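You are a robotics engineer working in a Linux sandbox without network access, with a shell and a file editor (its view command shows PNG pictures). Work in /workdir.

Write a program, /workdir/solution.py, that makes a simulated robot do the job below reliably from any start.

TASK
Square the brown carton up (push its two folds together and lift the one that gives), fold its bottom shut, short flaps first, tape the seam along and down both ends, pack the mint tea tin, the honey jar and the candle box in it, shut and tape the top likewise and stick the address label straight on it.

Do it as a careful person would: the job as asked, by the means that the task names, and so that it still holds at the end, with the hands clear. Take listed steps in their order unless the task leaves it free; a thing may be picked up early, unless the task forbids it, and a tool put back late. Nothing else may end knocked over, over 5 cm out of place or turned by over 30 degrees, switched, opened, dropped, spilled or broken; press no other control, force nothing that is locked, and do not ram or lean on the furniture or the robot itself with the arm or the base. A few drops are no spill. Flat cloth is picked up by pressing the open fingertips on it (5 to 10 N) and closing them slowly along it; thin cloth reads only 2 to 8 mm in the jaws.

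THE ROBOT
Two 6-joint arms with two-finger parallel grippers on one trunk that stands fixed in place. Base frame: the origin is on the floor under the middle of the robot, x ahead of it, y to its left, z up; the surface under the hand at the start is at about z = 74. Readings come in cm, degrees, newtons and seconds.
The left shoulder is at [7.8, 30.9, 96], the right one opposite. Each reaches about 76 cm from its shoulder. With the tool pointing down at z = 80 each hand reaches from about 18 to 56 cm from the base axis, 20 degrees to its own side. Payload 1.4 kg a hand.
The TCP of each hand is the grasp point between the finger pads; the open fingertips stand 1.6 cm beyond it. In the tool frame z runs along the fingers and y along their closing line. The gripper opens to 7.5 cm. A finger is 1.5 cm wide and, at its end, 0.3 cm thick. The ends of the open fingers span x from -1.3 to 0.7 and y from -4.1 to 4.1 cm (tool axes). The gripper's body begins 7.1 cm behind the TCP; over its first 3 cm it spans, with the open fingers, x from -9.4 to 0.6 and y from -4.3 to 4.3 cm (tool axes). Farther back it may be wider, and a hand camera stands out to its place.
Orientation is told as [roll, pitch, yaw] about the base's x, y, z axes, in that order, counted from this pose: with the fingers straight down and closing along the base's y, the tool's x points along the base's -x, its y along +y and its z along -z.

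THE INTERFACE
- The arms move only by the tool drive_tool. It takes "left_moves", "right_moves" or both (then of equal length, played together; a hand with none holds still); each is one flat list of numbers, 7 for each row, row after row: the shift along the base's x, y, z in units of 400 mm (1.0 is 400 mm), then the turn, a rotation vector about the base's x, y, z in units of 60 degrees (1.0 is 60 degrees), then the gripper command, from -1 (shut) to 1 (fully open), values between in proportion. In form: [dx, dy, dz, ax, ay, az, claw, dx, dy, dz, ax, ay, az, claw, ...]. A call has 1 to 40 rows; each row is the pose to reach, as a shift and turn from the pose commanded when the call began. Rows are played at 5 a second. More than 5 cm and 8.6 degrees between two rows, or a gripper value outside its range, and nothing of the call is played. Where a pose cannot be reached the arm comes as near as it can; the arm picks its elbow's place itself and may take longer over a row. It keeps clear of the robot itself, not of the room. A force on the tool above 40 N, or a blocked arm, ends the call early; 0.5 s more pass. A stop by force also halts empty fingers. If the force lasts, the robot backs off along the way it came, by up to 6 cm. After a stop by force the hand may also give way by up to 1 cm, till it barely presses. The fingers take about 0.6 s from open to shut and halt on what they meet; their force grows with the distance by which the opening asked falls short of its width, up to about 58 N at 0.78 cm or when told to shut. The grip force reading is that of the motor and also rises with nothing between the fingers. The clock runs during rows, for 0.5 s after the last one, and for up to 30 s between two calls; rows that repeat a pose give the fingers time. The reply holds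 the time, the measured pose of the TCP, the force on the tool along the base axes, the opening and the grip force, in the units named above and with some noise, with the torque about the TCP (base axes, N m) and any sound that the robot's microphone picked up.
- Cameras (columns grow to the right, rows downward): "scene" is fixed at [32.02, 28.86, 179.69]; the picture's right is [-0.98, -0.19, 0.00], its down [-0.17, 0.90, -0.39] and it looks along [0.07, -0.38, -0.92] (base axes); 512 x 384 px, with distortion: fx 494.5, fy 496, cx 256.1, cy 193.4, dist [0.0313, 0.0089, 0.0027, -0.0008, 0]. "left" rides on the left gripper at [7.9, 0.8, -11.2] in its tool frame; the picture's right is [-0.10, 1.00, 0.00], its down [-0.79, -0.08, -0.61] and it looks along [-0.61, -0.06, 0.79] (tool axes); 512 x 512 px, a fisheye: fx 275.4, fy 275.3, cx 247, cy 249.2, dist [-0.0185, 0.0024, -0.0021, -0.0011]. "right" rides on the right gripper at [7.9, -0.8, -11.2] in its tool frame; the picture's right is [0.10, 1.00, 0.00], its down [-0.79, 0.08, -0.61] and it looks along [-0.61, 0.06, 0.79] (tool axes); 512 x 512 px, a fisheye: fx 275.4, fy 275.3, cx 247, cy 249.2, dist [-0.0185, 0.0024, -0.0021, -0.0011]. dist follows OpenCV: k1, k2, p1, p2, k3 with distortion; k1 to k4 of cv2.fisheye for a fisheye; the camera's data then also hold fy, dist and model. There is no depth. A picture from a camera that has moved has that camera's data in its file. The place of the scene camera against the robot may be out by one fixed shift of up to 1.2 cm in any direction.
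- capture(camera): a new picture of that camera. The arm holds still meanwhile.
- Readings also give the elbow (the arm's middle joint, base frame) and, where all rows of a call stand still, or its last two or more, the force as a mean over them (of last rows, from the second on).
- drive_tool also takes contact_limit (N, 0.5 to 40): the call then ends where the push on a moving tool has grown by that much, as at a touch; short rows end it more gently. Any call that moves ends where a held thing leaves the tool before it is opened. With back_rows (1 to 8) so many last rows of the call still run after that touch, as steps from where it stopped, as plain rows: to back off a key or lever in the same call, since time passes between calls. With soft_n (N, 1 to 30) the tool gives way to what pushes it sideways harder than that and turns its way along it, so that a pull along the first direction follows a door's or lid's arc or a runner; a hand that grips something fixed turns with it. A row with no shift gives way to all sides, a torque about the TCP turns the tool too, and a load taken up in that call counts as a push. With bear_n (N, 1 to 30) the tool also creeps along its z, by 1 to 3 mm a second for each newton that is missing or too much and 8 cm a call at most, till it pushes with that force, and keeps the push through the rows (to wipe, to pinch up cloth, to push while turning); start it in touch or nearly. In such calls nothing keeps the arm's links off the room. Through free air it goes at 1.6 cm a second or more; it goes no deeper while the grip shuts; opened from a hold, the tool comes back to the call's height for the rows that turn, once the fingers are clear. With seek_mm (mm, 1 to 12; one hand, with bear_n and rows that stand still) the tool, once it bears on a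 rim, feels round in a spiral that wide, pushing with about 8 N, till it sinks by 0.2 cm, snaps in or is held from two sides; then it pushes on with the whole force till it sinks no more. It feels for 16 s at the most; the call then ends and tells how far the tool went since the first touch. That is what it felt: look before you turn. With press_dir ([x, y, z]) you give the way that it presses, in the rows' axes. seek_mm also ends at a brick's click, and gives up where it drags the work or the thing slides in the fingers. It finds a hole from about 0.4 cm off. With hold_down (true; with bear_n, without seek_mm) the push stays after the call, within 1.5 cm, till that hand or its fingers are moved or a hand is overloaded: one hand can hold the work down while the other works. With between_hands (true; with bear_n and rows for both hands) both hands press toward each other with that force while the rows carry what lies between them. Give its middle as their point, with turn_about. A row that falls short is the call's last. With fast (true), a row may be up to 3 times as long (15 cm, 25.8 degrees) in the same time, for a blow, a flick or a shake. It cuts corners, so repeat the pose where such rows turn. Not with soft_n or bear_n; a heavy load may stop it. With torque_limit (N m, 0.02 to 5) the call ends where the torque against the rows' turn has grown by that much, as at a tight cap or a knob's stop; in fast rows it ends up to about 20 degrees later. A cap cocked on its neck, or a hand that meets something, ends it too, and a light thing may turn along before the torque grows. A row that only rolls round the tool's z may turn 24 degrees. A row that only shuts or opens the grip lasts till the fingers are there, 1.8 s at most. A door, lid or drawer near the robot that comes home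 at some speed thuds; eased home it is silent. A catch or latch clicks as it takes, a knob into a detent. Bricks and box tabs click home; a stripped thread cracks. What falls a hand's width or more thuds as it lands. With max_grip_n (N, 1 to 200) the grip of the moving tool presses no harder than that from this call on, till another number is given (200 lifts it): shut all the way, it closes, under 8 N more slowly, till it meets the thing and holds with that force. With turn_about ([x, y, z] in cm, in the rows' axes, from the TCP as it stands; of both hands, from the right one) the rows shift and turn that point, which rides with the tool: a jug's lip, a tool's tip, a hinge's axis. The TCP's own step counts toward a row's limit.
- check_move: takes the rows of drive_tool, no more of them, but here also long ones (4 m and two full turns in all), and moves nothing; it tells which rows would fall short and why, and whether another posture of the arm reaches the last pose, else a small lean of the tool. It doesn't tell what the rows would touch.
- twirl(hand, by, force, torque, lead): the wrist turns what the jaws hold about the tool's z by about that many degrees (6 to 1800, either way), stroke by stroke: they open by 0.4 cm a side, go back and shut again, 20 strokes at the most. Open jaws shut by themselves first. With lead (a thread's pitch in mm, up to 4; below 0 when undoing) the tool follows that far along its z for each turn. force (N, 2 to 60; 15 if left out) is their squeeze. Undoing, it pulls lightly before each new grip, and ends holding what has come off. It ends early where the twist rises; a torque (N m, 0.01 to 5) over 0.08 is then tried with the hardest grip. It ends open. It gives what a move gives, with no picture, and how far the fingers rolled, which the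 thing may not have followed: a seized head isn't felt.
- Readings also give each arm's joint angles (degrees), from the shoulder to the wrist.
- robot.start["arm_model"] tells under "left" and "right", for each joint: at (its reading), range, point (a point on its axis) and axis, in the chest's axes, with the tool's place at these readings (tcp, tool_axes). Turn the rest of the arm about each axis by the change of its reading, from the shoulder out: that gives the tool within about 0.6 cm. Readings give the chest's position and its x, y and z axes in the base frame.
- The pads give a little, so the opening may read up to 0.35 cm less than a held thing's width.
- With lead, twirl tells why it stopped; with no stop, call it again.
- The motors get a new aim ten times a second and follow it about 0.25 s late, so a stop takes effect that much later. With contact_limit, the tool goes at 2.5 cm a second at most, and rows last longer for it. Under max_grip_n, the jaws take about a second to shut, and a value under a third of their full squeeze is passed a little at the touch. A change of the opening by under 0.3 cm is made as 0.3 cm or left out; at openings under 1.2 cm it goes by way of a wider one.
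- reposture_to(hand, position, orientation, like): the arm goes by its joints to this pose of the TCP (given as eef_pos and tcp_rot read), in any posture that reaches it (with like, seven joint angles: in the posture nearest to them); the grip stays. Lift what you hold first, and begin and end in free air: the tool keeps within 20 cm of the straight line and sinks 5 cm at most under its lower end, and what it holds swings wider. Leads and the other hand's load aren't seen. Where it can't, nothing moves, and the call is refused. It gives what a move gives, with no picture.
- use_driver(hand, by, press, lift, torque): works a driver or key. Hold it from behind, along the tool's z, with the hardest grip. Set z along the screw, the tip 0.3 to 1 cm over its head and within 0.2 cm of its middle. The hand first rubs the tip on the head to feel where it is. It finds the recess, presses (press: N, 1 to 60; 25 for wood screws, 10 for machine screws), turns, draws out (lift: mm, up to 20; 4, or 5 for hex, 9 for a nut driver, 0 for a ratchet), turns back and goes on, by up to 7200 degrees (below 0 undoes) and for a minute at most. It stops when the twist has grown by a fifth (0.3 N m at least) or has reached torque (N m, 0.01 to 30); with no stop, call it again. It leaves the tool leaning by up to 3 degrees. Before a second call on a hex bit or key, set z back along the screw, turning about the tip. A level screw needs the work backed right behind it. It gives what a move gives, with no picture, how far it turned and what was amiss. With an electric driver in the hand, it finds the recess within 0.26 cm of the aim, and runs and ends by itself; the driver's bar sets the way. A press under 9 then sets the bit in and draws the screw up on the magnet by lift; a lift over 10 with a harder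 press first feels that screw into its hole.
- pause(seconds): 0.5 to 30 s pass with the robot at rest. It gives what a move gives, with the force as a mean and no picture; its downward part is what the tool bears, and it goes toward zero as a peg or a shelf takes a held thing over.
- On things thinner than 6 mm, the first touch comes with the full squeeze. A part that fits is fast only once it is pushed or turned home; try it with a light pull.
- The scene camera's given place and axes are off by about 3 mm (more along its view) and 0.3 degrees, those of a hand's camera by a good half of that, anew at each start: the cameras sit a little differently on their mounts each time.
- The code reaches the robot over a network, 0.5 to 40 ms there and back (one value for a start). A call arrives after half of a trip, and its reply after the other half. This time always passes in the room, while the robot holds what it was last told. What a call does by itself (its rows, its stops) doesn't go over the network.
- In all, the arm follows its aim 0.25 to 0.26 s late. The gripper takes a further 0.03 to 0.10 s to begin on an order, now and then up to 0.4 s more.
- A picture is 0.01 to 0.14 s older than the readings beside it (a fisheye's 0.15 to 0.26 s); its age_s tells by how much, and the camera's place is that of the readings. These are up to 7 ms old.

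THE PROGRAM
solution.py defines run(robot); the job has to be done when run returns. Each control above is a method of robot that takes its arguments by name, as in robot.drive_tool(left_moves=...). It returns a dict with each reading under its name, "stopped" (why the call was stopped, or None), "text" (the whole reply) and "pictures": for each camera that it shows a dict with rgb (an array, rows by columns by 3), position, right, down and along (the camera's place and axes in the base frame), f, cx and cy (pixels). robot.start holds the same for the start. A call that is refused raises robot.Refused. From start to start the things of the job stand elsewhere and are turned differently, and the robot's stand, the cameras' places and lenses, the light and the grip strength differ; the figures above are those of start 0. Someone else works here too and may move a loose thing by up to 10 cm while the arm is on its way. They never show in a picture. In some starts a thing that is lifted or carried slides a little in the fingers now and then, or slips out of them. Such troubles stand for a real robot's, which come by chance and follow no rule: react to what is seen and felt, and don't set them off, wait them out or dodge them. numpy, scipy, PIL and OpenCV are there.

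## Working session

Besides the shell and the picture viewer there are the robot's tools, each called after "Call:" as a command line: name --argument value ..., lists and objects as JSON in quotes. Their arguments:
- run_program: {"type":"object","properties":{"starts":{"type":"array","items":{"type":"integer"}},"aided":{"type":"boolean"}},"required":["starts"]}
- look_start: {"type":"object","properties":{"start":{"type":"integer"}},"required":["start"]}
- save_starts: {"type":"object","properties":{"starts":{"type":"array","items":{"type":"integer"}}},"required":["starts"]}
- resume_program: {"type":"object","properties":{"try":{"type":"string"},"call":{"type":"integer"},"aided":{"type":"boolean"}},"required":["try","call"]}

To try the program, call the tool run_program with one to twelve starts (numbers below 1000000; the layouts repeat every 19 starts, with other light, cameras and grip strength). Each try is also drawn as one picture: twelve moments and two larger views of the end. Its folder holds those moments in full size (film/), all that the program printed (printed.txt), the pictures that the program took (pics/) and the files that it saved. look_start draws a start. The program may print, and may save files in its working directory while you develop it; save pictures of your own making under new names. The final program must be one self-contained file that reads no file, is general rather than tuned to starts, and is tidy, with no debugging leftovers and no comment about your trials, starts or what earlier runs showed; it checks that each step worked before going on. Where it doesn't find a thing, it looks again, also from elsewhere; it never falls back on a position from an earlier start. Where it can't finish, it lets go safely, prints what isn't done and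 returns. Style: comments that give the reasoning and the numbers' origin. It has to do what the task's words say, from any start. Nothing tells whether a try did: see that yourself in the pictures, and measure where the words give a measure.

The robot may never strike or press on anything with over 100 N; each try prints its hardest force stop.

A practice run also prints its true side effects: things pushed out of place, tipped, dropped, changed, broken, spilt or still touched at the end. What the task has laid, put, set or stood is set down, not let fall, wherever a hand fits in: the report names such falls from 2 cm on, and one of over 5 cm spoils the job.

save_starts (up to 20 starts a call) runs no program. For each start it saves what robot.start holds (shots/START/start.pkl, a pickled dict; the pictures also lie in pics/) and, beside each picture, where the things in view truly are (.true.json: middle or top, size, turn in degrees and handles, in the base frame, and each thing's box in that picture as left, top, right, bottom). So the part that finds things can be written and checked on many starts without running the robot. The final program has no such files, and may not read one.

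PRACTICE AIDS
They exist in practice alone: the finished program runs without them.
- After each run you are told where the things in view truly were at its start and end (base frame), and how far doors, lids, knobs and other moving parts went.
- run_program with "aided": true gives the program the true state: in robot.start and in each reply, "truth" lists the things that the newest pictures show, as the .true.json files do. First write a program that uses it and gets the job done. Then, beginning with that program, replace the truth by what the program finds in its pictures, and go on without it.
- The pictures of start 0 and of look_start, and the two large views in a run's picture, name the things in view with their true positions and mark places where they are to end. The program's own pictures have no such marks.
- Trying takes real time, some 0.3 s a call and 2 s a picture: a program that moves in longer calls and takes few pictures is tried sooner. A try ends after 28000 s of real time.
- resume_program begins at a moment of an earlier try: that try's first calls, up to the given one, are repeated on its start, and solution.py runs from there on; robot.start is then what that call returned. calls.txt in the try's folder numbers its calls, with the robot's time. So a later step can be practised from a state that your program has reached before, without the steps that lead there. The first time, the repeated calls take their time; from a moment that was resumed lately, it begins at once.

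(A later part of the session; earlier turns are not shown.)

```bash
cd /workdir && cat src/dev.py
```

```text
from bot import *
from geo import *
import json
def things18(gun=True):
    T = {t['name']: t for t in json.load(open('/workdir/shots/18/pics/000_scene.true.json'))['things']}
    out = [box((60, 0, 69), (90, 200, 10)), box((0, 0, 84), (31.6, 90, 8.4)), box((-4.6, 0, 115), (7, 7, 60)), box((-3, 0, 146), (20, 26, 16))]
    for k in ('mint tea tin', 'honey jar', 'candle box', 'gift tray'): out.append(box(T[k]['centre'], T[k]['size'], rot(Z, T[k]['yaw'])))
    out.append(box((51, 17, 77.8), (14.5, 12, 7.6)))
    out.append(box((69, -15, 87.3), (1, 42, 32.8), rot(Y, 36)))
    if gun: out.append(box((42, -48, 77.4), (32, 15, 6.8)))
    return out
def travel(b, h, p, R, things, g=None, **kw):
    a = b.arm[h]; o = b.arm['left' if h == 'right' else 'right']; g = a.g if g is None else g
    q1 = b.rows(h, [(p, R)])[0][0]
    path = find_path(a, a.aim, q1, max(g, a.g), things + arm_boxes(o, o.aim, o.g))
    if path is None: raise Unreachable('no path')
    Q = np.vstack([joint_line(h, u, v, 3.5, 7) for u, v in zip([a.aim] + path, path)])
    b.play({h: [(q, g, None) for q in Q]}, tag=f'via{len(path) - 1}', **kw)
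def both(b, tips, R, F=None, step=1.0, g=None, hold=0, **kw):
    """tips: {hand: [points]}; R: {hand: R or list}; F: {hand: force}"""
    rows = {h: [] for h in tips}; prev = {h: b.arm[h].goal for h in tips}
    for i in range(len(next(iter(tips.values())))):
        v = {h: tip(tips[h][i], R[h][i] if isinstance(R[h], list) else R[h]) for h in tips}
        n = max(len(interp(prev[h], v[h], step, 4)) for h in tips)
        for h in tips:
            f = None if F is None else F[h][i] if isinstance(F[h], list) else F[h]
            rows[h] += b.rows(h, interp(prev[h], v[h], n=n), g, f); prev[h] = v[h]
    b.play({h: v + v[-1:] * hold for h, v in rows.items()}, **kw); b.angles()
def standing(b, s=1):
    t = b.truth['brown carton']; ex = rot(Z, t['yaw']) @ X
    if ex[1] > 0: ex = -ex
    ey = np.cross(Z, ex); return V(*t['centre']) + ey * 7.7 * s, ex, ey
def turn_poses(C0, yaw0, C1, yaw1, gam, flip, e0, e1, u=0, n=6, depth=1.5):
    out=[]
    for t in np.linspace(0,1,n):
        ph=90*t; Rz=rot(Z,yaw0+(yaw1-yaw0)*t); Rc=Rz@rot(X,-ph)
        C=C0+(C1-C0)*t; C[2]=74+12.3*math.sin(math.radians(ph))+7.85*math.cos(math.radians(ph))
        e=e0+(e1-e0)*t; Rf=Rc@rot(X,-e)
        p=C+Rc@V(u,-4.8,7.7)+Rf@V(0,depth-7.5,0)
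        z=rot(Z,gam)@Y; y=Z*flip
        out.append((p,Rf@np.column_stack([np.cross(y,z),y,z]),C.copy(),Rc))
    return out
def true_carton(b):
    T = b.truth; t = T['brown carton']; ex = rot(Z, t['yaw']) @ X
    if ex[1] > 0: ex = -ex
    ey = np.cross(Z, ex)
    if 'back wall' in T: C = (V(*t['centre']) + V(*T['back wall']['centre'])) / 2
    elif 'left wall' in T and 'right wall' in T: C = (V(*T['left wall']['centre']) + V(*T['right wall']['centre'])) / 2
    else: C = V(*t['centre']) + ey * 7.7
    return C, ex, ey
def other(h): return 'left' if h == 'right' else 'right'
def pair_turns(b, tips, T, work, gap=0, prefer=None):
    """Orientations for two hands that move together along the given tip paths."""
    R = {}; info = {}
    apart = unit((np.mean(tips['left'], 0) - np.mean(tips['right'], 0)) * V(1, 1, 0) + Y * 5)
    for h in ('right', 'left', 'right', 'left'):
        o = other(h); a = b.arm[o]; lean = (lambda Rs: -1.5 * SIDE[h] * (Rs[:, :, 2] @ apart) * (3 if o not in R else 0.3) + (0 if prefer is None else prefer(h, Rs)))
        th = [T + (arm_boxes(a, a.solve(*tip(p, R[o]))[0], gap) if o in R else []) for p in tips[o]]
        s, R[h], m, c = best_turn(b.arm[h], tips[h], gap, th, work, prefer=lean); info[h] = (m, c)
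        if R[h] is None: raise Unreachable(h)
    for h in HANDS: print('  turn', h, R[h][:, 2], R[h][:, 0], 'margin %.0f clear %.1f' % info[h])
    return R
def flap_arc(C, n, half, a, r=5.8, side=1, along=V(0, 0, 0)):
    """n: inward normal of the wall; side 1: outer face"""
    a = math.radians(a); return C + along - n * half + Z * HGT / 2 + (Z * math.cos(a) + n * math.sin(a)) * r + (Z * math.sin(a) - n * math.cos(a)) * 0.4 * side
def folder(b, C, Rc, T, n, half, As, work, start, side=1, r=5.8, shift=0, prefer=None):
    arc = lambda h, a: flap_arc(C, n[h], half, a, r, side, -Rc[:, 0] * SIDE[h] * shift)
    push = lambda h, a: side * (n[h] * math.cos(math.radians(a)) - Z * math.sin(math.radians(a)))
    R = pair_turns(b, {h: [arc(h, a) for a in As] for h in HANDS}, T, work, prefer=prefer)
    for h in ('right', 'left'): travel(b, h, *tip(arc(h, As[0]), R[h]), T + start, g=0)
    return lambda *A, F=0: both(b, {h: [arc(h, a) for a in A] for h in HANDS}, R, {h: [push(h, a) * F for a in A] for h in HANDS}, step=0.6)
def lift_off(b, d=5):
    b.play({h: b.through(h, [(b.arm[h].goal[0] + Z * d - b.arm[h].goal[1][:, 2] * 2, b.arm[h].goal[1])]) for h in HANDS})
from scipy.spatial.transform import Slerp
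def folder(b, C, Rc, T, n, half, As, work, start, side=1, r=5.8, prefer=None, dry=False):
    arc = lambda h, a: flap_arc(C, n[h], half, a, r, side)
    push = lambda h, a: side * (n[h] * math.cos(math.radians(a)) - Z * math.sin(math.radians(a)))
    S = {}
    for h in HANDS:
        wall = [box(C + n[h] * 11 + Z * 12, (21, 30, 30), np.column_stack([n[h], np.cross(Z, n[h]), Z]))]
        Rs, m, c = track(b.arm[h], [arc(h, a) for a in As], 0, T, [w + wall for w in work], prefer)
        print('  turn', h, [R[:, 2].round(2).tolist() for R in Rs[::len(Rs) - 1]], Rs[0][:, 0], 'margin %.0f clear %.1f' % (m, c))
        i = np.argsort(As); S[h] = Slerp(np.array(As)[i], Rot.from_matrix(np.array(Rs)[i]))
    turn = lambda h, a: S[h](np.clip(a, min(As), max(As))).as_matrix()
    if dry: return
    for h in ('right', 'left'): travel(b, h, *tip(arc(h, As[0]), turn(h, As[0])), T + start, g=0)
    return lambda *A, F=0: both(b, {h: [arc(h, a) for a in A] for h in HANDS}, {h: [turn(h, a) for a in A] for h in HANDS}, {h: [push(h, a) * F for a in A] for h in HANDS}, step=0.6)
def tip_of(a, goal=False): p, R = a.goal if goal else a.pose; return p + R @ TIP
def fold_long(b, C, Rc, T, h, n, u, brace, start, r=6.2, F=5.5):
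    """h folds the flap with inward normal n; the other hand stays and adds the reaction to its force `brace`."""
    o = other(h); A = b.arm[o]; arc = lambda a: flap_arc(C, n, 7.7, a, r, 1, Rc[:, 0] * u)
    As = (-20, 20, 55, 90); far = 1 if n @ Rc[:, 1] < 0 else 0
    def work(a):
        w = carton_boxes(C, Rc, (90, max(a, 0))); s = list(start); k = 10 if far else 7
        s[k] = w[k]; return s
    Rs, m, c = track(b.arm[h], [arc(a) for a in As], 0, T + arm_boxes(A, A.q, 0), [work(a) for a in As])
    print('  turn', h, Rs[0][:, 2], Rs[-1][:, 2], Rs[0][:, 0], 'margin %.0f clear %.1f' % (m, c))
    S = Slerp(As, Rot.from_matrix(np.array(Rs))); turn = lambda a: S(np.clip(a, -20, 90)).as_matrix()
    travel(b, h, *tip(arc(-20), turn(-20)), T + start, g=0)
    for seg in ((-10, -2), (4, 10, 16), (22, 28, 34), (40, 46, 52, 58), (64, 70, 76, 82, 88)):
        f = [F * np.clip((a + 6) / 18, 0, 1) for a in seg]; push = [x * (n * math.cos(math.radians(a)) - Z * math.sin(math.radians(a))) for x, a in zip(f, seg)]
        b.play({h: [b.rows(h, [tip(arc(a), turn(a))], F=p)[0] for a, p in zip(seg, push)], o: [(A.aim, A.g, brace - p * V(1, 1, 0)) for p in push]}); b.angles()
HP = V(-5.5, -1.7, -0.6)
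def gun_balls(hp=HP):
    B = [(3.7 + 3 * math.cos(a), 0.75 + 3 * math.sin(a), 0, 2.8) for a in np.arange(8) * math.pi / 4]
    B += [(u, -1.7, -0.6, 1.6) for u in (-14, -11, -8)] + [(10, -2, w, 1.5) for w in (-1.3, 1.3)] + [(14.15, -5.05, w, 1.2) for w in (-1.5, 1.5)]
    B = np.array(B); B[:, :3] = (B[:, :3] - hp) * V(1, -1, -1); return B
def take_gun18(b, T):
    a = b.arm['right']; h = 'right'; com = V(8.5, -2, -0.3)
    travel(b, h, V(35.1, -51.7, 88), R_DOWN, T, g=6)
    b.go(h, (35.1, -51.7, 76.3), step=2); b.go(h, g=0, hold=3, max_grip_n=200)
    a.load = (4.2, com * V(-1, -1, 1)); b.go(h, (35.1, -51.7, 79.3), step=1.5); b.go(h, (39.5, -57.5, 79.3), rpy(0, 0, 45))
    b.go(h, (39.5, -57.5, 76.3), step=1); a.load = None; b.go(h, g=6, hold=2); b.go(h, (39.5, -57.5, 88.3))
    b.jgo(h, (39.0, -56.2, 88.3), rpy(0, 0, 225)); b.go(h, (39.0, -56.2, 76.3), step=2); b.go(h, g=0, hold=3)
    a.load = (4.2, com); a.held = gun_balls(); b.go(h, (39.0, -56.2, 92)); b.angles()
def roller_of(a, hp=HP): p, R = a.pose; return p + R @ ((ROLLER - hp) * V(1, -1, -1))
def roll(b, C, ex, pts, step=1.0, extra=None, **kw):
    """pts: (u, z, el, Fu, Fz)"""
    rows = []; a = b.arm['right']; prev = a.goal
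    for u, z, el, fu, fz in pts:
        pose = gun_pose(C + ex * u + Z * z, -ex, el); F = ex * fu + Z * fz
        arm = pose[1] @ ((ROLLER - HP) * V(1, -1, -1)) / 100
        rows += b.rows('right', interp(prev, pose, step, 3), F=np.r_[F, np.cross(arm, F)]); prev = pose
    b.play({'right': rows, **(extra or {})}, **kw); d = roller_of(a) - C
    print('     roller', V(d @ ex, d @ np.cross(Z, ex), d[2]), 'want', pts[-1])

def gun_boxes(p, R, hp=HP):
    G = R @ np.diag([1.0, -1, -1]); o = p - G @ hp
    return [box(o + G @ V(*c), size, G) for c, size in (((-9.2, -1.7, -0.6), (12.4, 2.6, 3.4)), ((3.7, 0.75, 0), (11, 7, 5.6)), ((3.7, 0.75, 0), (7, 11, 5.6)), ((11, -3, 0), (8.5, 6, 5.6)))]
def flip_path(C0, yaw0, C1, yaw1, v=5.0, w=2.3, sink=0.8):
    """centre of the clamp and yaw along the flip"""
    ey0, ey1 = rot(Z, yaw0) @ Y, rot(Z, yaw1) @ Y
    P0 = C0 - ey0 * v - Z * w; E = C1 - ey1 * 7.85; E[2] = TABLE
    r = math.hypot(7.85 + v, 5.2 + w); a1 = math.degrees(math.atan2(7.85 + v, 5.2 + w)); top = math.hypot(7.85 + v, 12.3 - w) + 1.5
    arc = lambda a, s: E + ey1 * r * math.sin(math.radians(a)) + Z * (r * math.cos(math.radians(a)) - s)
    A = arc(-22, 0)
    out = [(P0, yaw0), (V(*P0[:2], TABLE + top) + ey0 * 2, yaw0), (V(*A[:2], TABLE + top), yaw1)]
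    return out + [(arc(a, s), yaw1) for a, s in ((-22, 0.3), (0, sink), (20, sink), (40, sink), (a1, 0.3))]
def flip_turns(b, path, T, limit=45):
    out = {}
    for h in HANDS:
        pts, work = [], []
        for P, yaw in path:
            Rc = rot(Z, yaw); pts.append(P - Rc[:, 0] * SIDE[h] * 11.4); work.append([box(P, (22.8, 30, 32), Rc)])
        ns = [rot(Z, y) @ X * SIDE[h] for _, y in path]; n = unit(ns[0] + ns[-1])
        Rs, m, c = track(b.arm[h], pts, 0, T, work, prefer=lambda Rs: -3 * (np.degrees(np.arccos(Rs[:, :, 2] @ n)) / limit) ** 2, stiff=10)
        out[h] = pts, Rs
        print('  flip', h, None if Rs is None else ([int(np.degrees(np.arccos(R[:, 2] @ n))) for R, n in zip(Rs, ns)], int(m), round(float(c), 1)))
    return out

def roll_path(C0, yaw0, E, yaw1, w=2.3):
    """clamp points, yaw and whether the carton bears on the table; E: the edge about which it rolls"""
    ey = rot(Z, yaw1) @ Y; P0 = C0 - Z * w; out = [(P0, yaw0, 0)]; E = V(*E[:2], TABLE)
    for back, up in ((7.85, 12.3 - w), (5.2 + w, 7.85)):
        r = math.hypot(back, up); a0 = -math.degrees(math.atan2(back, up))
        arc = lambda a: E + (ey * math.sin(math.radians(a)) + Z * math.cos(math.radians(a))) * r
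        out += [(out[-1][0] + Z * 2.5, out[-1][1], 0), (arc(a0) + Z * 2.5, yaw1, 0)] + [(arc(a0 + a), yaw1, 1) for a in range(0, 91, 15)]
    return out
CORNERS = np.array([(x, y, 1.6) for x in (-1.0, 0.4) for y in (-0.3, 0.3)])
def reach_of(R, n): return ((CORNERS - TIP) @ R.T @ n).max()

def steady_turn(a, points, frames, gap, things, work, prefer=None, at=TIP, want=12):
    points, frames = np.array(points), np.array(frames)
    def score(Rs, keep):
        RR = frames[None] @ Rs[:, None]; q, m = a.solve(points[None] - RR @ at, RR); m = m.min(1)
        s = -np.maximum(2 - 2 * m / want, 0) ** 2 + (0 if prefer is None else prefer(Rs)); s[m < 1] = -99
        ok = np.argsort(-s)[:keep]; ok = ok[s[ok] > -99]
        if not len(ok): return -99, None, 0, 0
        c = np.min([clearance(a, q[ok, i], gap, things, work[i]) for i in range(len(points))], 0)
        tot = s[ok] - 9 * np.maximum(2 - c, 0) ** 2; i = tot.argmax()
        return tot[i], Rs[ok[i]], m[ok[i]], c[i]
    best = score(GRID, 500); rng = np.random.default_rng(0)
    if best[1] is not None:
        for sd in (5, 2.5): best = max(best, score(from_rotvec(rng.normal(0, sd, (80, 3))) @ best[1], 80), key=lambda b: b[0])
    return best
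def roll_path(C0, yaw0, M, yaw1, w=2.3):
    ey = rot(Z, yaw1) @ Y; out = [(C0 - Z * w, yaw0, 0)]; M = V(*M[:2], TABLE)
    for back, up in ((7.85, 12.3 - w), (5.2 + w, 7.85)):
        r = math.hypot(back, up); a0 = -math.degrees(math.atan2(back, up))
        arc = lambda a: (ey * math.sin(math.radians(a)) + Z * math.cos(math.radians(a))) * r
        for a1 in (a0, a0 + 45):
            E = M - ey * ((arc(a1) + arc(a1 + 45)) @ ey) / 2
            out += [(out[-1][0] + Z * 2, out[-1][1], 0), (E + arc(a1) + Z * 2, yaw1, 0)] + [(E + arc(a1 + a), yaw1, 1) for a in (0, 15, 30, 45)]
    return out

def fork_poses(E, ex, lean, flip, phis, b0=28, b1=70, play=0.4, gap=7.5):
    ey = np.cross(Z, ex); out = []
    for ph in phis:
        Rc = np.column_stack([ex, ey, Z]) @ rot(X, -ph); be = math.radians(b0 + (b1 - b0) * ph / 90)
        K = E + Rc @ V(0, -15.7 - play, 17.3 + play); A = K - Rc[:, 2] * gap * math.sin(be); B = K + Rc[:, 1] * gap * math.cos(be)
        y = unit(B - A) * flip; z = rot(unit(B - A), lean) @ np.cross(unit(B - A), ex); R = np.column_stack([np.cross(y, z), y, z])
        out.append((tip((A + B) / 2, R), carton_boxes(E + Rc @ V(0, -7.85, 12.3), Rc, (90, 90))))
    return out
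def best_fork(b, E, ex, T, hands=HANDS, **kw):
    best = (-99,)
    for h in hands:
        a = b.arm[h]; o = b.arm[other(h)]
        for flip in (1, -1):
            for lean in range(-50, 51, 10):
                P = fork_poses(E, ex, lean, flip, (0, 30, 60, 90), **kw); q, m = a.solve(np.array([p[0][0] for p in P]), np.array([p[0][1] for p in P]))
                if m.min() < 0: continue
                c = min(clearance(a, x, 7.5, T, p[1])[0] for x, p in zip(q, P)); s = min(m.min() / 6, 2) + 3 * min(c, 2) - abs(lean) / 50
                best = max(best, (s, h, flip, lean, m.min(), c))
    return best
def press_poses(C0, yaw0, C1, yaw1, at, r, n=5):
    out = []
    for t in np.linspace(0, 1, n):
        Rc = rot(Z, yaw0 + (yaw1 - yaw0) * t); out.append(tip(C0 + (C1 - C0) * t + Rc @ at, Rc @ r))
    return out

def fork_pose(E, ex, ph, par, play=0.4, gap=7.5):
    """par: angle of the closing line to the top, its skew along the edge, lean about it, flip"""
    be, sk, lean = np.radians(par[..., :3]).T; Rc = np.column_stack([ex, np.cross(Z, ex), Z]) @ rot(X, -ph)
    R = Rc @ turns(0, be) @ turns(2, sk) @ turns(1, lean) @ R_DOWN @ turns(2, np.radians(par[..., 3]))
    g = gap * np.cos(sk) / 2
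    mid = E + np.stack([0 * g, -15.7 - play + g * np.cos(be), 17.3 + play - g * np.sin(be)], -1) @ Rc.T
    return mid - R @ TIP, R
def fork_plan(a, E, ex, T):
    phis = (0, 20, 45, 70, 90); best = (999,)
    for flip in (0, 180):
        G = grid(range(20, 75, 5), range(-30, 31, 10), range(-50, 51, 10), [flip]); st = []
        for ph in phis:
            Rc = np.column_stack([ex, np.cross(Z, ex), Z]) @ rot(X, -ph)
            st.append((*fork_pose(E, ex, ph, G), -(G[:, 1] / 30) ** 2 - (G[:, 2] / 60) ** 2 - ((G[:, 0] - 45) / 30) ** 2, 7.5, T, carton_boxes(E + Rc @ V(0, -7.85, 12.3), Rc, (90, 90))))
        ks, m, c, loss = thread(a, st, 3)
        if ks is not None and loss < best[0]: best = (loss, m, c, G[ks])
    if best[0] == 999: return best
    return best[:3] + (best[3], [fork_pose(E, ex, ph, V(*[np.interp(ph, phis, v) for v in best[3].T])) for ph in range(0, 91, 3)])

def pair(b, paths, things, work, prefer=None):
    """Tool orientations for two fingertip paths that are run together."""
    R, info = {}, {}; n = len(paths['left'])
    for h in ('right', 'left', 'right', 'left'):
        o = other(h); a = b.arm[o]
        if o in R: extra = [arm_boxes(a, a.solve(*tip(p, r))[0], 0) for p, r in zip(paths[o], R[o])]
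        else:
            ms = [unit(unit((p - q) * V(1, 1, 0)) + Y * 0.7 * SIDE[o]) for p, q in zip(paths[o], paths[h])]
            extra = [[box((p + q) / 2 + m * 19, (40, 60, 60), np.column_stack([m, np.cross(Z, m), Z]))] for m, p, q in zip(ms, paths[o], paths[h])]
        R[h], *info[h] = track(b.arm[h], paths[h], 0, [things + e for e in extra], work, prefer, stiff=3)
        if R[h] is None: raise Unreachable(h)
    for h in HANDS: print('  pair', h, R[h][0][:, 2], R[h][-1][:, 2], R[h][0][:, 0], 'margin %.0f clear %.1f' % tuple(info[h]))
    return R
def spread(b, C, Rc, T, n, half, flaps, to=-60, r=6.2, F=4):
    As = (20, -5, -30, to); arc = lambda h, a: flap_arc(C, n[h], half, a, r, -1)
    k = 0 if half > 10 else 1
    work = lambda a: carton_boxes(C, Rc, [min(a, 0) if i == k else f for i, f in enumerate(flaps)], (90, 90))
    R = pair(b, {h: [arc(h, a) for a in As] for h in HANDS}, T, [work(a) for a in As])
    S = {h: Slerp(As[::-1], Rot.from_matrix(np.array(R[h][::-1]))) for h in HANDS}; turn = lambda h, a: S[h](a).as_matrix()
    for h in ('right', 'left'):
        p, r0 = tip(arc(h, As[0]), turn(h, As[0])); travel(b, h, p + Z * 3.5, r0, T + work(0), g=0)
    push = lambda h, a: -(n[h] * math.cos(math.radians(a)) - Z * math.sin(math.radians(a))) * F * np.clip((6 - a) / 18, 0, 1)
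    for seg in ((20, 20, 12, 6), (0, -6, -12, -18), (-24, -30, -36, -42), np.r_[-48, -54, [to] * 30], (-50, -40, -30)):
        f = 0 if seg[0] == -50 else 1
        both(b, {h: [arc(h, a) for a in seg] for h in HANDS}, {h: [turn(h, a) for a in seg] for h in HANDS}, {h: [push(h, a) * f for a in seg] for h in HANDS}, step=0.7)
    lift_off(b, 4); b.angles()

GOODS = {'mint tea tin': V(5, 5, 6.8), 'honey jar': V(5, 5, 6.4), 'candle box': V(9, 4.6, 5)}
FLOOR = 74.75
def pack_options(a, name, P0, yaw0, C, Rc, slot, turn, things, others, n=12000, keep=500):
    """Random grasps and set-downs; slot: (u, v) ranges; turn: yaw of the item in the carton."""
    rng = np.random.default_rng(0); size = GOODS[name]; U = lambda lo, hi: rng.uniform(lo, hi, n); rad = np.radians
    quarter = lambda: {'honey jar': U(0, 360), 'mint tea tin': 90 * rng.integers(0, 4, n), 'candle box': 180 * rng.integers(0, 2, n)}[name]
    lean = U(-45, 45); G = turns(2, rad(quarter())) @ turns(1, rad(lean)) @ R_DOWN
    deep = U(1.3, 2.0); along = U(-1, 1) * (size[0] - 5) * 0.35
    g = np.stack([along, 0 * along, size[2] - deep], -1) - G @ TIP
    R0 = rot(Z, yaw0); base0 = P0 - Z * size[2] / 2
    tilt, az = U(0, 1) * 16, U(0, 2 * np.pi)
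    R1 = turns(2, az) @ turns(0, rad(tilt)) @ turns(2, -az) @ Rc @ turns(2, rad(quarter() + turn))
    u, v = U(*slot[0]), U(*slot[1]); base1 = C + np.stack([u, v, FLOOR - C[2] + 2.3 * np.sin(rad(tilt))], -1) @ Rc.T
    p0, p1 = base0 + g @ R0.T, base1 + np.einsum('nij,nj->ni', R1, g)
    (q0, m0), (q1, m1), (q2, m2) = a.solve(p0, R0 @ G), a.solve(p1, R1 @ G), a.solve(p1 + Z * 4, R1 @ G)
    m = np.minimum(np.minimum(m0, m1), m2); loss = np.maximum(2 - m / 4, 0) ** 2 + (tilt / 12) ** 2 + (lean / 50) ** 2 + (2 - deep)
    i = np.flatnonzero(m > 1)[:keep * 3]
    if not len(i): return None
    gap = size[1] + 1.0
    c = clearance(a, q1[i], gap, things + others); k = np.argsort(loss[i] + 9 * np.maximum(1.5 - c, 0) ** 2)[:60]; i, c = i[k], c[k]
    c = np.minimum(c, clearance(a, q2[i], gap, things + others))
    tot = loss[i] + 9 * np.maximum(1.5 - c, 0) ** 2; k = tot.argmin(); j = i[k]
    return dict(loss=tot[k], c=c[k], m=m[j], tilt=tilt[j], lean=lean[j], deep=deep[j], u=u[j], v=v[j], p0=p0[j], R0=R0 @ G[j], p1=p1[j], R1=R1[j] @ G[j], g=g[j], G=G[j], item=R1[j], n=(m > 1).sum())

def search(cost, lo, hi, n=3000, rounds=4, seed=0):
    """Random search that narrows round the best few."""
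    rng = np.random.default_rng(seed); lo, hi = V(*lo), V(*hi); x = rng.uniform(lo, hi, (n, len(lo))); f = cost(x)
    for i in range(rounds):
        k = np.argsort(f)[:max(2, 24 >> i)]; x, f = x[k], f[k]
        y = np.clip(x[rng.integers(len(x), size=240)] + rng.normal(0, 1, (240, len(lo))) * np.minimum(hi - lo, 90) * 0.12 * 0.65 ** i, lo, hi)
        x, f = np.vstack([x, y]), np.r_[f, cost(y)]
    return x[f.argmin()], f.min()
def pack_plan(a, name, P0, yaw0, C, Rc, slot, things, work, turn=0):
    size = GOODS[name]; step = {'honey jar': 1, 'mint tea tin': 90, 'candle box': 180}[name]; gap = size[1] + 1.0; rad = np.radians
    def poses(x):
        j0, j1, lean, deep, along, tu, tv, u, v = x.T
        G = turns(2, rad(np.round(j0 / step) * step)) @ turns(1, rad(lean)) @ R_DOWN
        g = np.stack([along, 0 * along, size[2] - deep], -1) - G @ TIP
        R0 = rot(Z, yaw0); R1 = Rc @ turns(0, rad(tu)) @ turns(1, rad(tv)) @ turns(2, rad(np.round(j1 / step) * step + turn))
        base = C + np.stack([u, v, FLOOR - C[2] + size[1] / 2 * np.sin(rad(abs(tu))) + size[0] / 2 * np.sin(rad(abs(tv)))], -1) @ Rc.T
        return (P0 - Z * size[2] / 2 + g @ R0.T, R0 @ G), (base + np.einsum('nij,nj->ni', R1, g), R1 @ G), G, g
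    info = {}
    def cost(x):
        (p0, R0), (p1, R1), G, g = poses(x); S = [a.solve(p, R) for p, R in ((p0, R0), (p0 + Z * 6, R0), (p1, R1), (p1 + Z * 3, R1))]
        m = np.min([s[1] for s in S], 0); f = np.maximum(2 - m / 4, 0) ** 2 + (x[:, 5] ** 2 + x[:, 6] ** 2) / 150 + (x[:, 2] / 50) ** 2 + (2.2 - x[:, 3]) + (x[:, 4] / 2) ** 2
        i = np.argsort(f)[:400]; i = i[m[i] > 1]; out = f + 999
        if len(i):
            c = np.min([clearance(a, S[k][0][i], gap, w) for k, w in ((0, things), (2, work), (3, work))], 0); shell = grid([-1, 0, 1], [-1, 0, 1], [0.3, 0.6, 1]) * size * V(.5, .5, 1) * (V(.8, .8, 1) if step == 1 else 1)
            c = np.minimum(c, 0.5 + box_distance(p1[i, None] + (shell - g[i, None]) @ G[i] @ R1[i].transpose(0, 2, 1), work).min(1))
            out[i] = f[i] + 9 * np.maximum(1.5 - c, 0) ** 2; info.update(c=c[0], m=m[0])
        return out
    e = (size[0] - 5) * 0.5
    x, f = search(cost, (-180, -180, -45, 1.3, -e, -15, -15, slot[0][0], slot[1][0]), (180, 180, 45, 2.2, e, 15, 15, slot[0][1], slot[1][1]), 8000, 6); cost(x[None])
    print('  pack', name, x.round(1), 'loss %.1f c %.1f m %.0f' % (f, info['c'], info['m']))
    (p0, R0), (p1, R1), G, g = poses(x[None])
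    pts = grid([-1, 1], [-1, 1], [0, 0.5, 1]) * (size - V(2, 2, 2)) * V(.5, .5, 1) + Z
    return dict(pick=(p0[0], R0[0]), place=(p1[0], R1[0]), gap=gap, held=np.c_[(pts - g[0]) @ G[0], np.full(len(pts), 1.15)], up=G[0].T @ Z,
                box=box(C + Rc @ V(x[7], x[8], FLOOR - C[2] + size[2] / 2), size, Rc @ rot(Z, turn)))
def descent(a, o, work):
    """poses from high above the carton down to the set-down"""
    p, R = o['place']; rng = np.random.default_rng(0); st = []; a.held = o['held']
    for z in (3, 6, 9, 12, 15, 18):
        k = (z - 3) / 15; n = 1 if z == 3 else 500; s = rng.random((n, 1))
        Rs = from_rotvec(rng.normal(0, 1, (n, 3)) * s * 30 * k ** 0.7) @ R; P = p + Z * z + rng.normal(0, 1, (n, 3)) * s * V(4, 4, 0) * k ** 0.7
        tilt = np.degrees(np.arccos(np.clip((Rs @ o['up'])[:, 2], -1, 1)))
        st.append((P, Rs, -(tilt / 25) ** 2, o['gap'], work, ()))
    ks, m, c, loss = thread(a, st, 6, 250); a.held = None
    print('  descent m %.0f c %.1f' % (m, c), [int(np.degrees(np.arccos((s[1][k] @ o['up'])[2]))) for s, k in zip(st, ks)])
    return [(s[0][k], s[1][k]) for s, k in zip(st, ks)][::-1]
def pack(b, name, P0, yaw0, C, Rc, slot, T, W):
    h = 'left'; a = b.arm[h]; o = pack_plan(a, name, P0, yaw0, C, Rc, slot, T, W); D = descent(a, o, W); p, R = o['pick']; gap = o['gap']
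    travel(b, h, p + Z * 4, R, T + W + [box(P0, GOODS[name], rot(Z, yaw0))], g=min(7.5, gap + 0.8)); b.go(h, p, R, step=0.8, hold=2)
    b.go(h, g=0, hold=6, max_grip_n=20); b.go(h, p + Z * 6, R, step=1.5); a.held = o['held']; a.g = 0; a.load = (2, V(0, 0, 3))
    show = lambda: print('     ', b.truth.get(name), a.gap)
    g0 = a.gap; travel(b, h, *D[0], T + W, g=0); show()
    b.play({h: b.through(h, D[1:], step=1.2, rstep=4)}); show()
    b.go(h, *o['place'], step=0.5, hold=2); show(); a.held = a.load = None
    b.go(h, g=gap, hold=4); show(); b.capture(h)
    b.play({h: b.through(h, D[::-1], step=1.5, rstep=5)}); show(); b.angles()
    return o['box']

def carton_parts(C, R, up, low=(90, 90, 90, 90)):
    """flap angles in the order left, right, near, far"""
    out = []
    for i, (k, s) in enumerate(((0, -1), (0, 1), (1, -1), (1, 1))):
        half, span = ((LEN / 2, WID), (WID / 2, LEN))[k]; n, t, u = s * R[:, k], R[:, 1 - k], R[:, 2]
        out.append(box(C + n * half, (CARD, span + CARD, HGT), np.column_stack([n, t, u])))
        for e, ang in ((1, up[i]), (-1, low[i])):
            a = math.radians(ang); d = e * u * math.cos(a) - n * math.sin(a)
            out.append(box(C + n * half + e * u * HGT / 2 + d * FLAP / 2, (CARD, span, FLAP), np.column_stack([np.cross(t, d), t, d])))
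    return out
def normal_push(n, a): return n * math.cos(math.radians(a)) - Z * math.sin(math.radians(a))
def shorts(b, C, Rc, T, up, ends, v=2.0, r=5.8, F=3.5):
    n = {'left': Rc[:, 0], 'right': -Rc[:, 0]}; a0 = min(up[:2]) - 18
    As = (a0, 0, 50, 100, 130, 155); ang = lambda h, a: min(a, ends[h]); arc = lambda h, a: flap_arc(C, n[h], 11.2, ang(h, a), r, 1, Rc[:, 1] * v)
    work = lambda a: carton_parts(C, Rc, [max(up[0], ang('left', a)), max(up[1], ang('right', a)), up[2], up[3]])
    R = pair(b, {h: [arc(h, a) for a in As] for h in HANDS}, T, [work(a) for a in As])
    S = {h: Slerp(As, Rot.from_matrix(np.array(R[h]))) for h in HANDS}; turn = lambda h, a: S[h](min(a, 155)).as_matrix()
    for h in ('right', 'left'): travel(b, h, *tip(arc(h, a0), turn(h, a0)), T + work(a0), g=0)
    push = lambda h, a: normal_push(n[h], ang(h, a)) * F * np.clip((a - min(up[:2]) + 6) / 18, 0, 1)
    for seg in (range(int(a0), -10, 6), range(-10, 40, 6), range(40, 100, 6), range(100, 156, 6), [156] * 35):
        both(b, {h: [arc(h, a) for a in seg] for h in HANDS}, {h: [turn(h, a) for a in seg] for h in HANDS}, {h: [push(h, a) for a in seg] for h in HANDS}, step=0.8)
    h = 'right'; b.play({h: b.through(h, [tip(arc(h, a), turn(h, a)) for a in (140, 120, 100, 80, 60)], step=1)}); b.angles()
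def long_flap(b, C, Rc, T, h, i, up, u, brace, r=6.2, F=5, to=90, lean=1):
    o = other(h); A = b.arm[o]; n = Rc[:, 1] * (1 if i == 2 else -1); arc = lambda a: flap_arc(C, n, 7.7, a, r, 1, Rc[:, 0] * u)
    a0 = up[i] - 18; As = (a0, 10, 50, 90); work = lambda a: carton_parts(C, Rc, [max(a, x) if k == i else x for k, x in enumerate(up)])
    Rs, m, c = track(b.arm[h], [arc(a) for a in As], 0, T + arm_boxes(A, A.q, 0), [work(a) for a in As])
    print('  turn', h, Rs[0][:, 2], Rs[-1][:, 2], Rs[0][:, 0], 'margin %.0f clear %.1f' % (m, c))
    S = Slerp(As, Rot.from_matrix(np.array(Rs))); turn = lambda a: S(np.clip(a, a0, 90)).as_matrix()
    travel(b, h, *tip(arc(a0), turn(a0)), T + work(a0), g=0)
    al = list(np.arange(a0, to + 1, 5.0)) + [to] * 6
    b.stroke({h: [b.rows(h, [tip(arc(a), turn(a))], F=F * np.clip((a - up[i]) / 100, 0, 1) * normal_push(n, a))[0] for a in al]}, [h])
    return [b.rows(h, [tip(arc(a), turn(a))])[0] for a in range(to, 25, -5)]

def hold_both(b, C, Rc, T, up, u=-6, gap=4.5, F=10):
    """the open left hand presses both long flaps shut"""
    h = 'left'; a = b.arm[h]; top = C + Rc[:, 0] * u + Z * 5.15
    cands = [Rc @ rot(Y, -l) @ rot(Z, f) @ R_DOWN for l in range(10, 55, 5) for f in (0, 180)]
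    s, R, m, c = best_turn(a, [top, top + Z * 6], gap, T, cands=cands, prefer=lambda Rs: -3 * abs(Rs[:, 2, 2] + 0.82)); print('  hold', R[:, 2], m, c)
    travel(b, h, *tip(top + Z * 6.5, R), T + carton_parts(C, Rc, up), g=gap)
    zs = np.linspace(6, 0, 13); b.stroke({h: [b.rows(h, [tip(top + Z * z, R)], F=-Z * min(F, 3 + (6 - z) * 1.3))[0] for z in zs]}, [], chunk=5)
    b.play({h: [(a.aim, gap, -Z * F)] * 3}); b.angles()

GLEAN = 18
GR = R_DOWN @ rot(Z, 180) @ rot(Y, GLEAN)     # tool axes in the gun's frame
def gun_pose(P, s, el):
    hd = math.cos(math.radians(el)) * s + math.sin(math.radians(el)) * Z
    u = -hd; w = np.cross(Z, s); G = np.column_stack([u, np.cross(w, u), w])
    return P + G @ (HP - ROLLER), G @ GR
def gun_balls():
    B = [(3.7 + 3 * math.cos(a), 0.75 + 3 * math.sin(a), 0, 2.8) for a in np.arange(8) * math.pi / 4]
    B += [(u, -1.7, -0.6, 1.6) for u in (-14, -11, -8)] + [(10, -2, w, 1.5) for w in (-1.3, 1.3)] + [(14.15, -5.05, w, 1.2) for w in (-1.5, 1.5)]
    B = np.array(B); B[:, :3] = (B[:, :3] - HP) @ GR; return B
def roller_of(a): p, R = a.pose; return p + R @ ((ROLLER - HP) @ GR)
def roll(b, C, ex, pts, step=1.0, extra=None, **kw):
    """pts: (u, z, el, Fu, Fz)"""
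    rows = []; a = b.arm['right']; prev = a.goal
    for u, z, el, fu, fz in pts:
        pose = gun_pose(C + ex * u + Z * z, -ex, el); F = ex * fu + Z * fz
        arm = pose[1] @ ((ROLLER - HP) @ GR) / 100
        rows += b.rows('right', interp(prev, pose, step, 3), F=np.r_[F, np.cross(arm, F)]); prev = pose
    b.play({'right': rows, **(extra or {})}, **kw); d = roller_of(a) - C
    print('     roller', V(d @ ex, d @ np.cross(Z, ex), d[2]), 'want', pts[-1])
```

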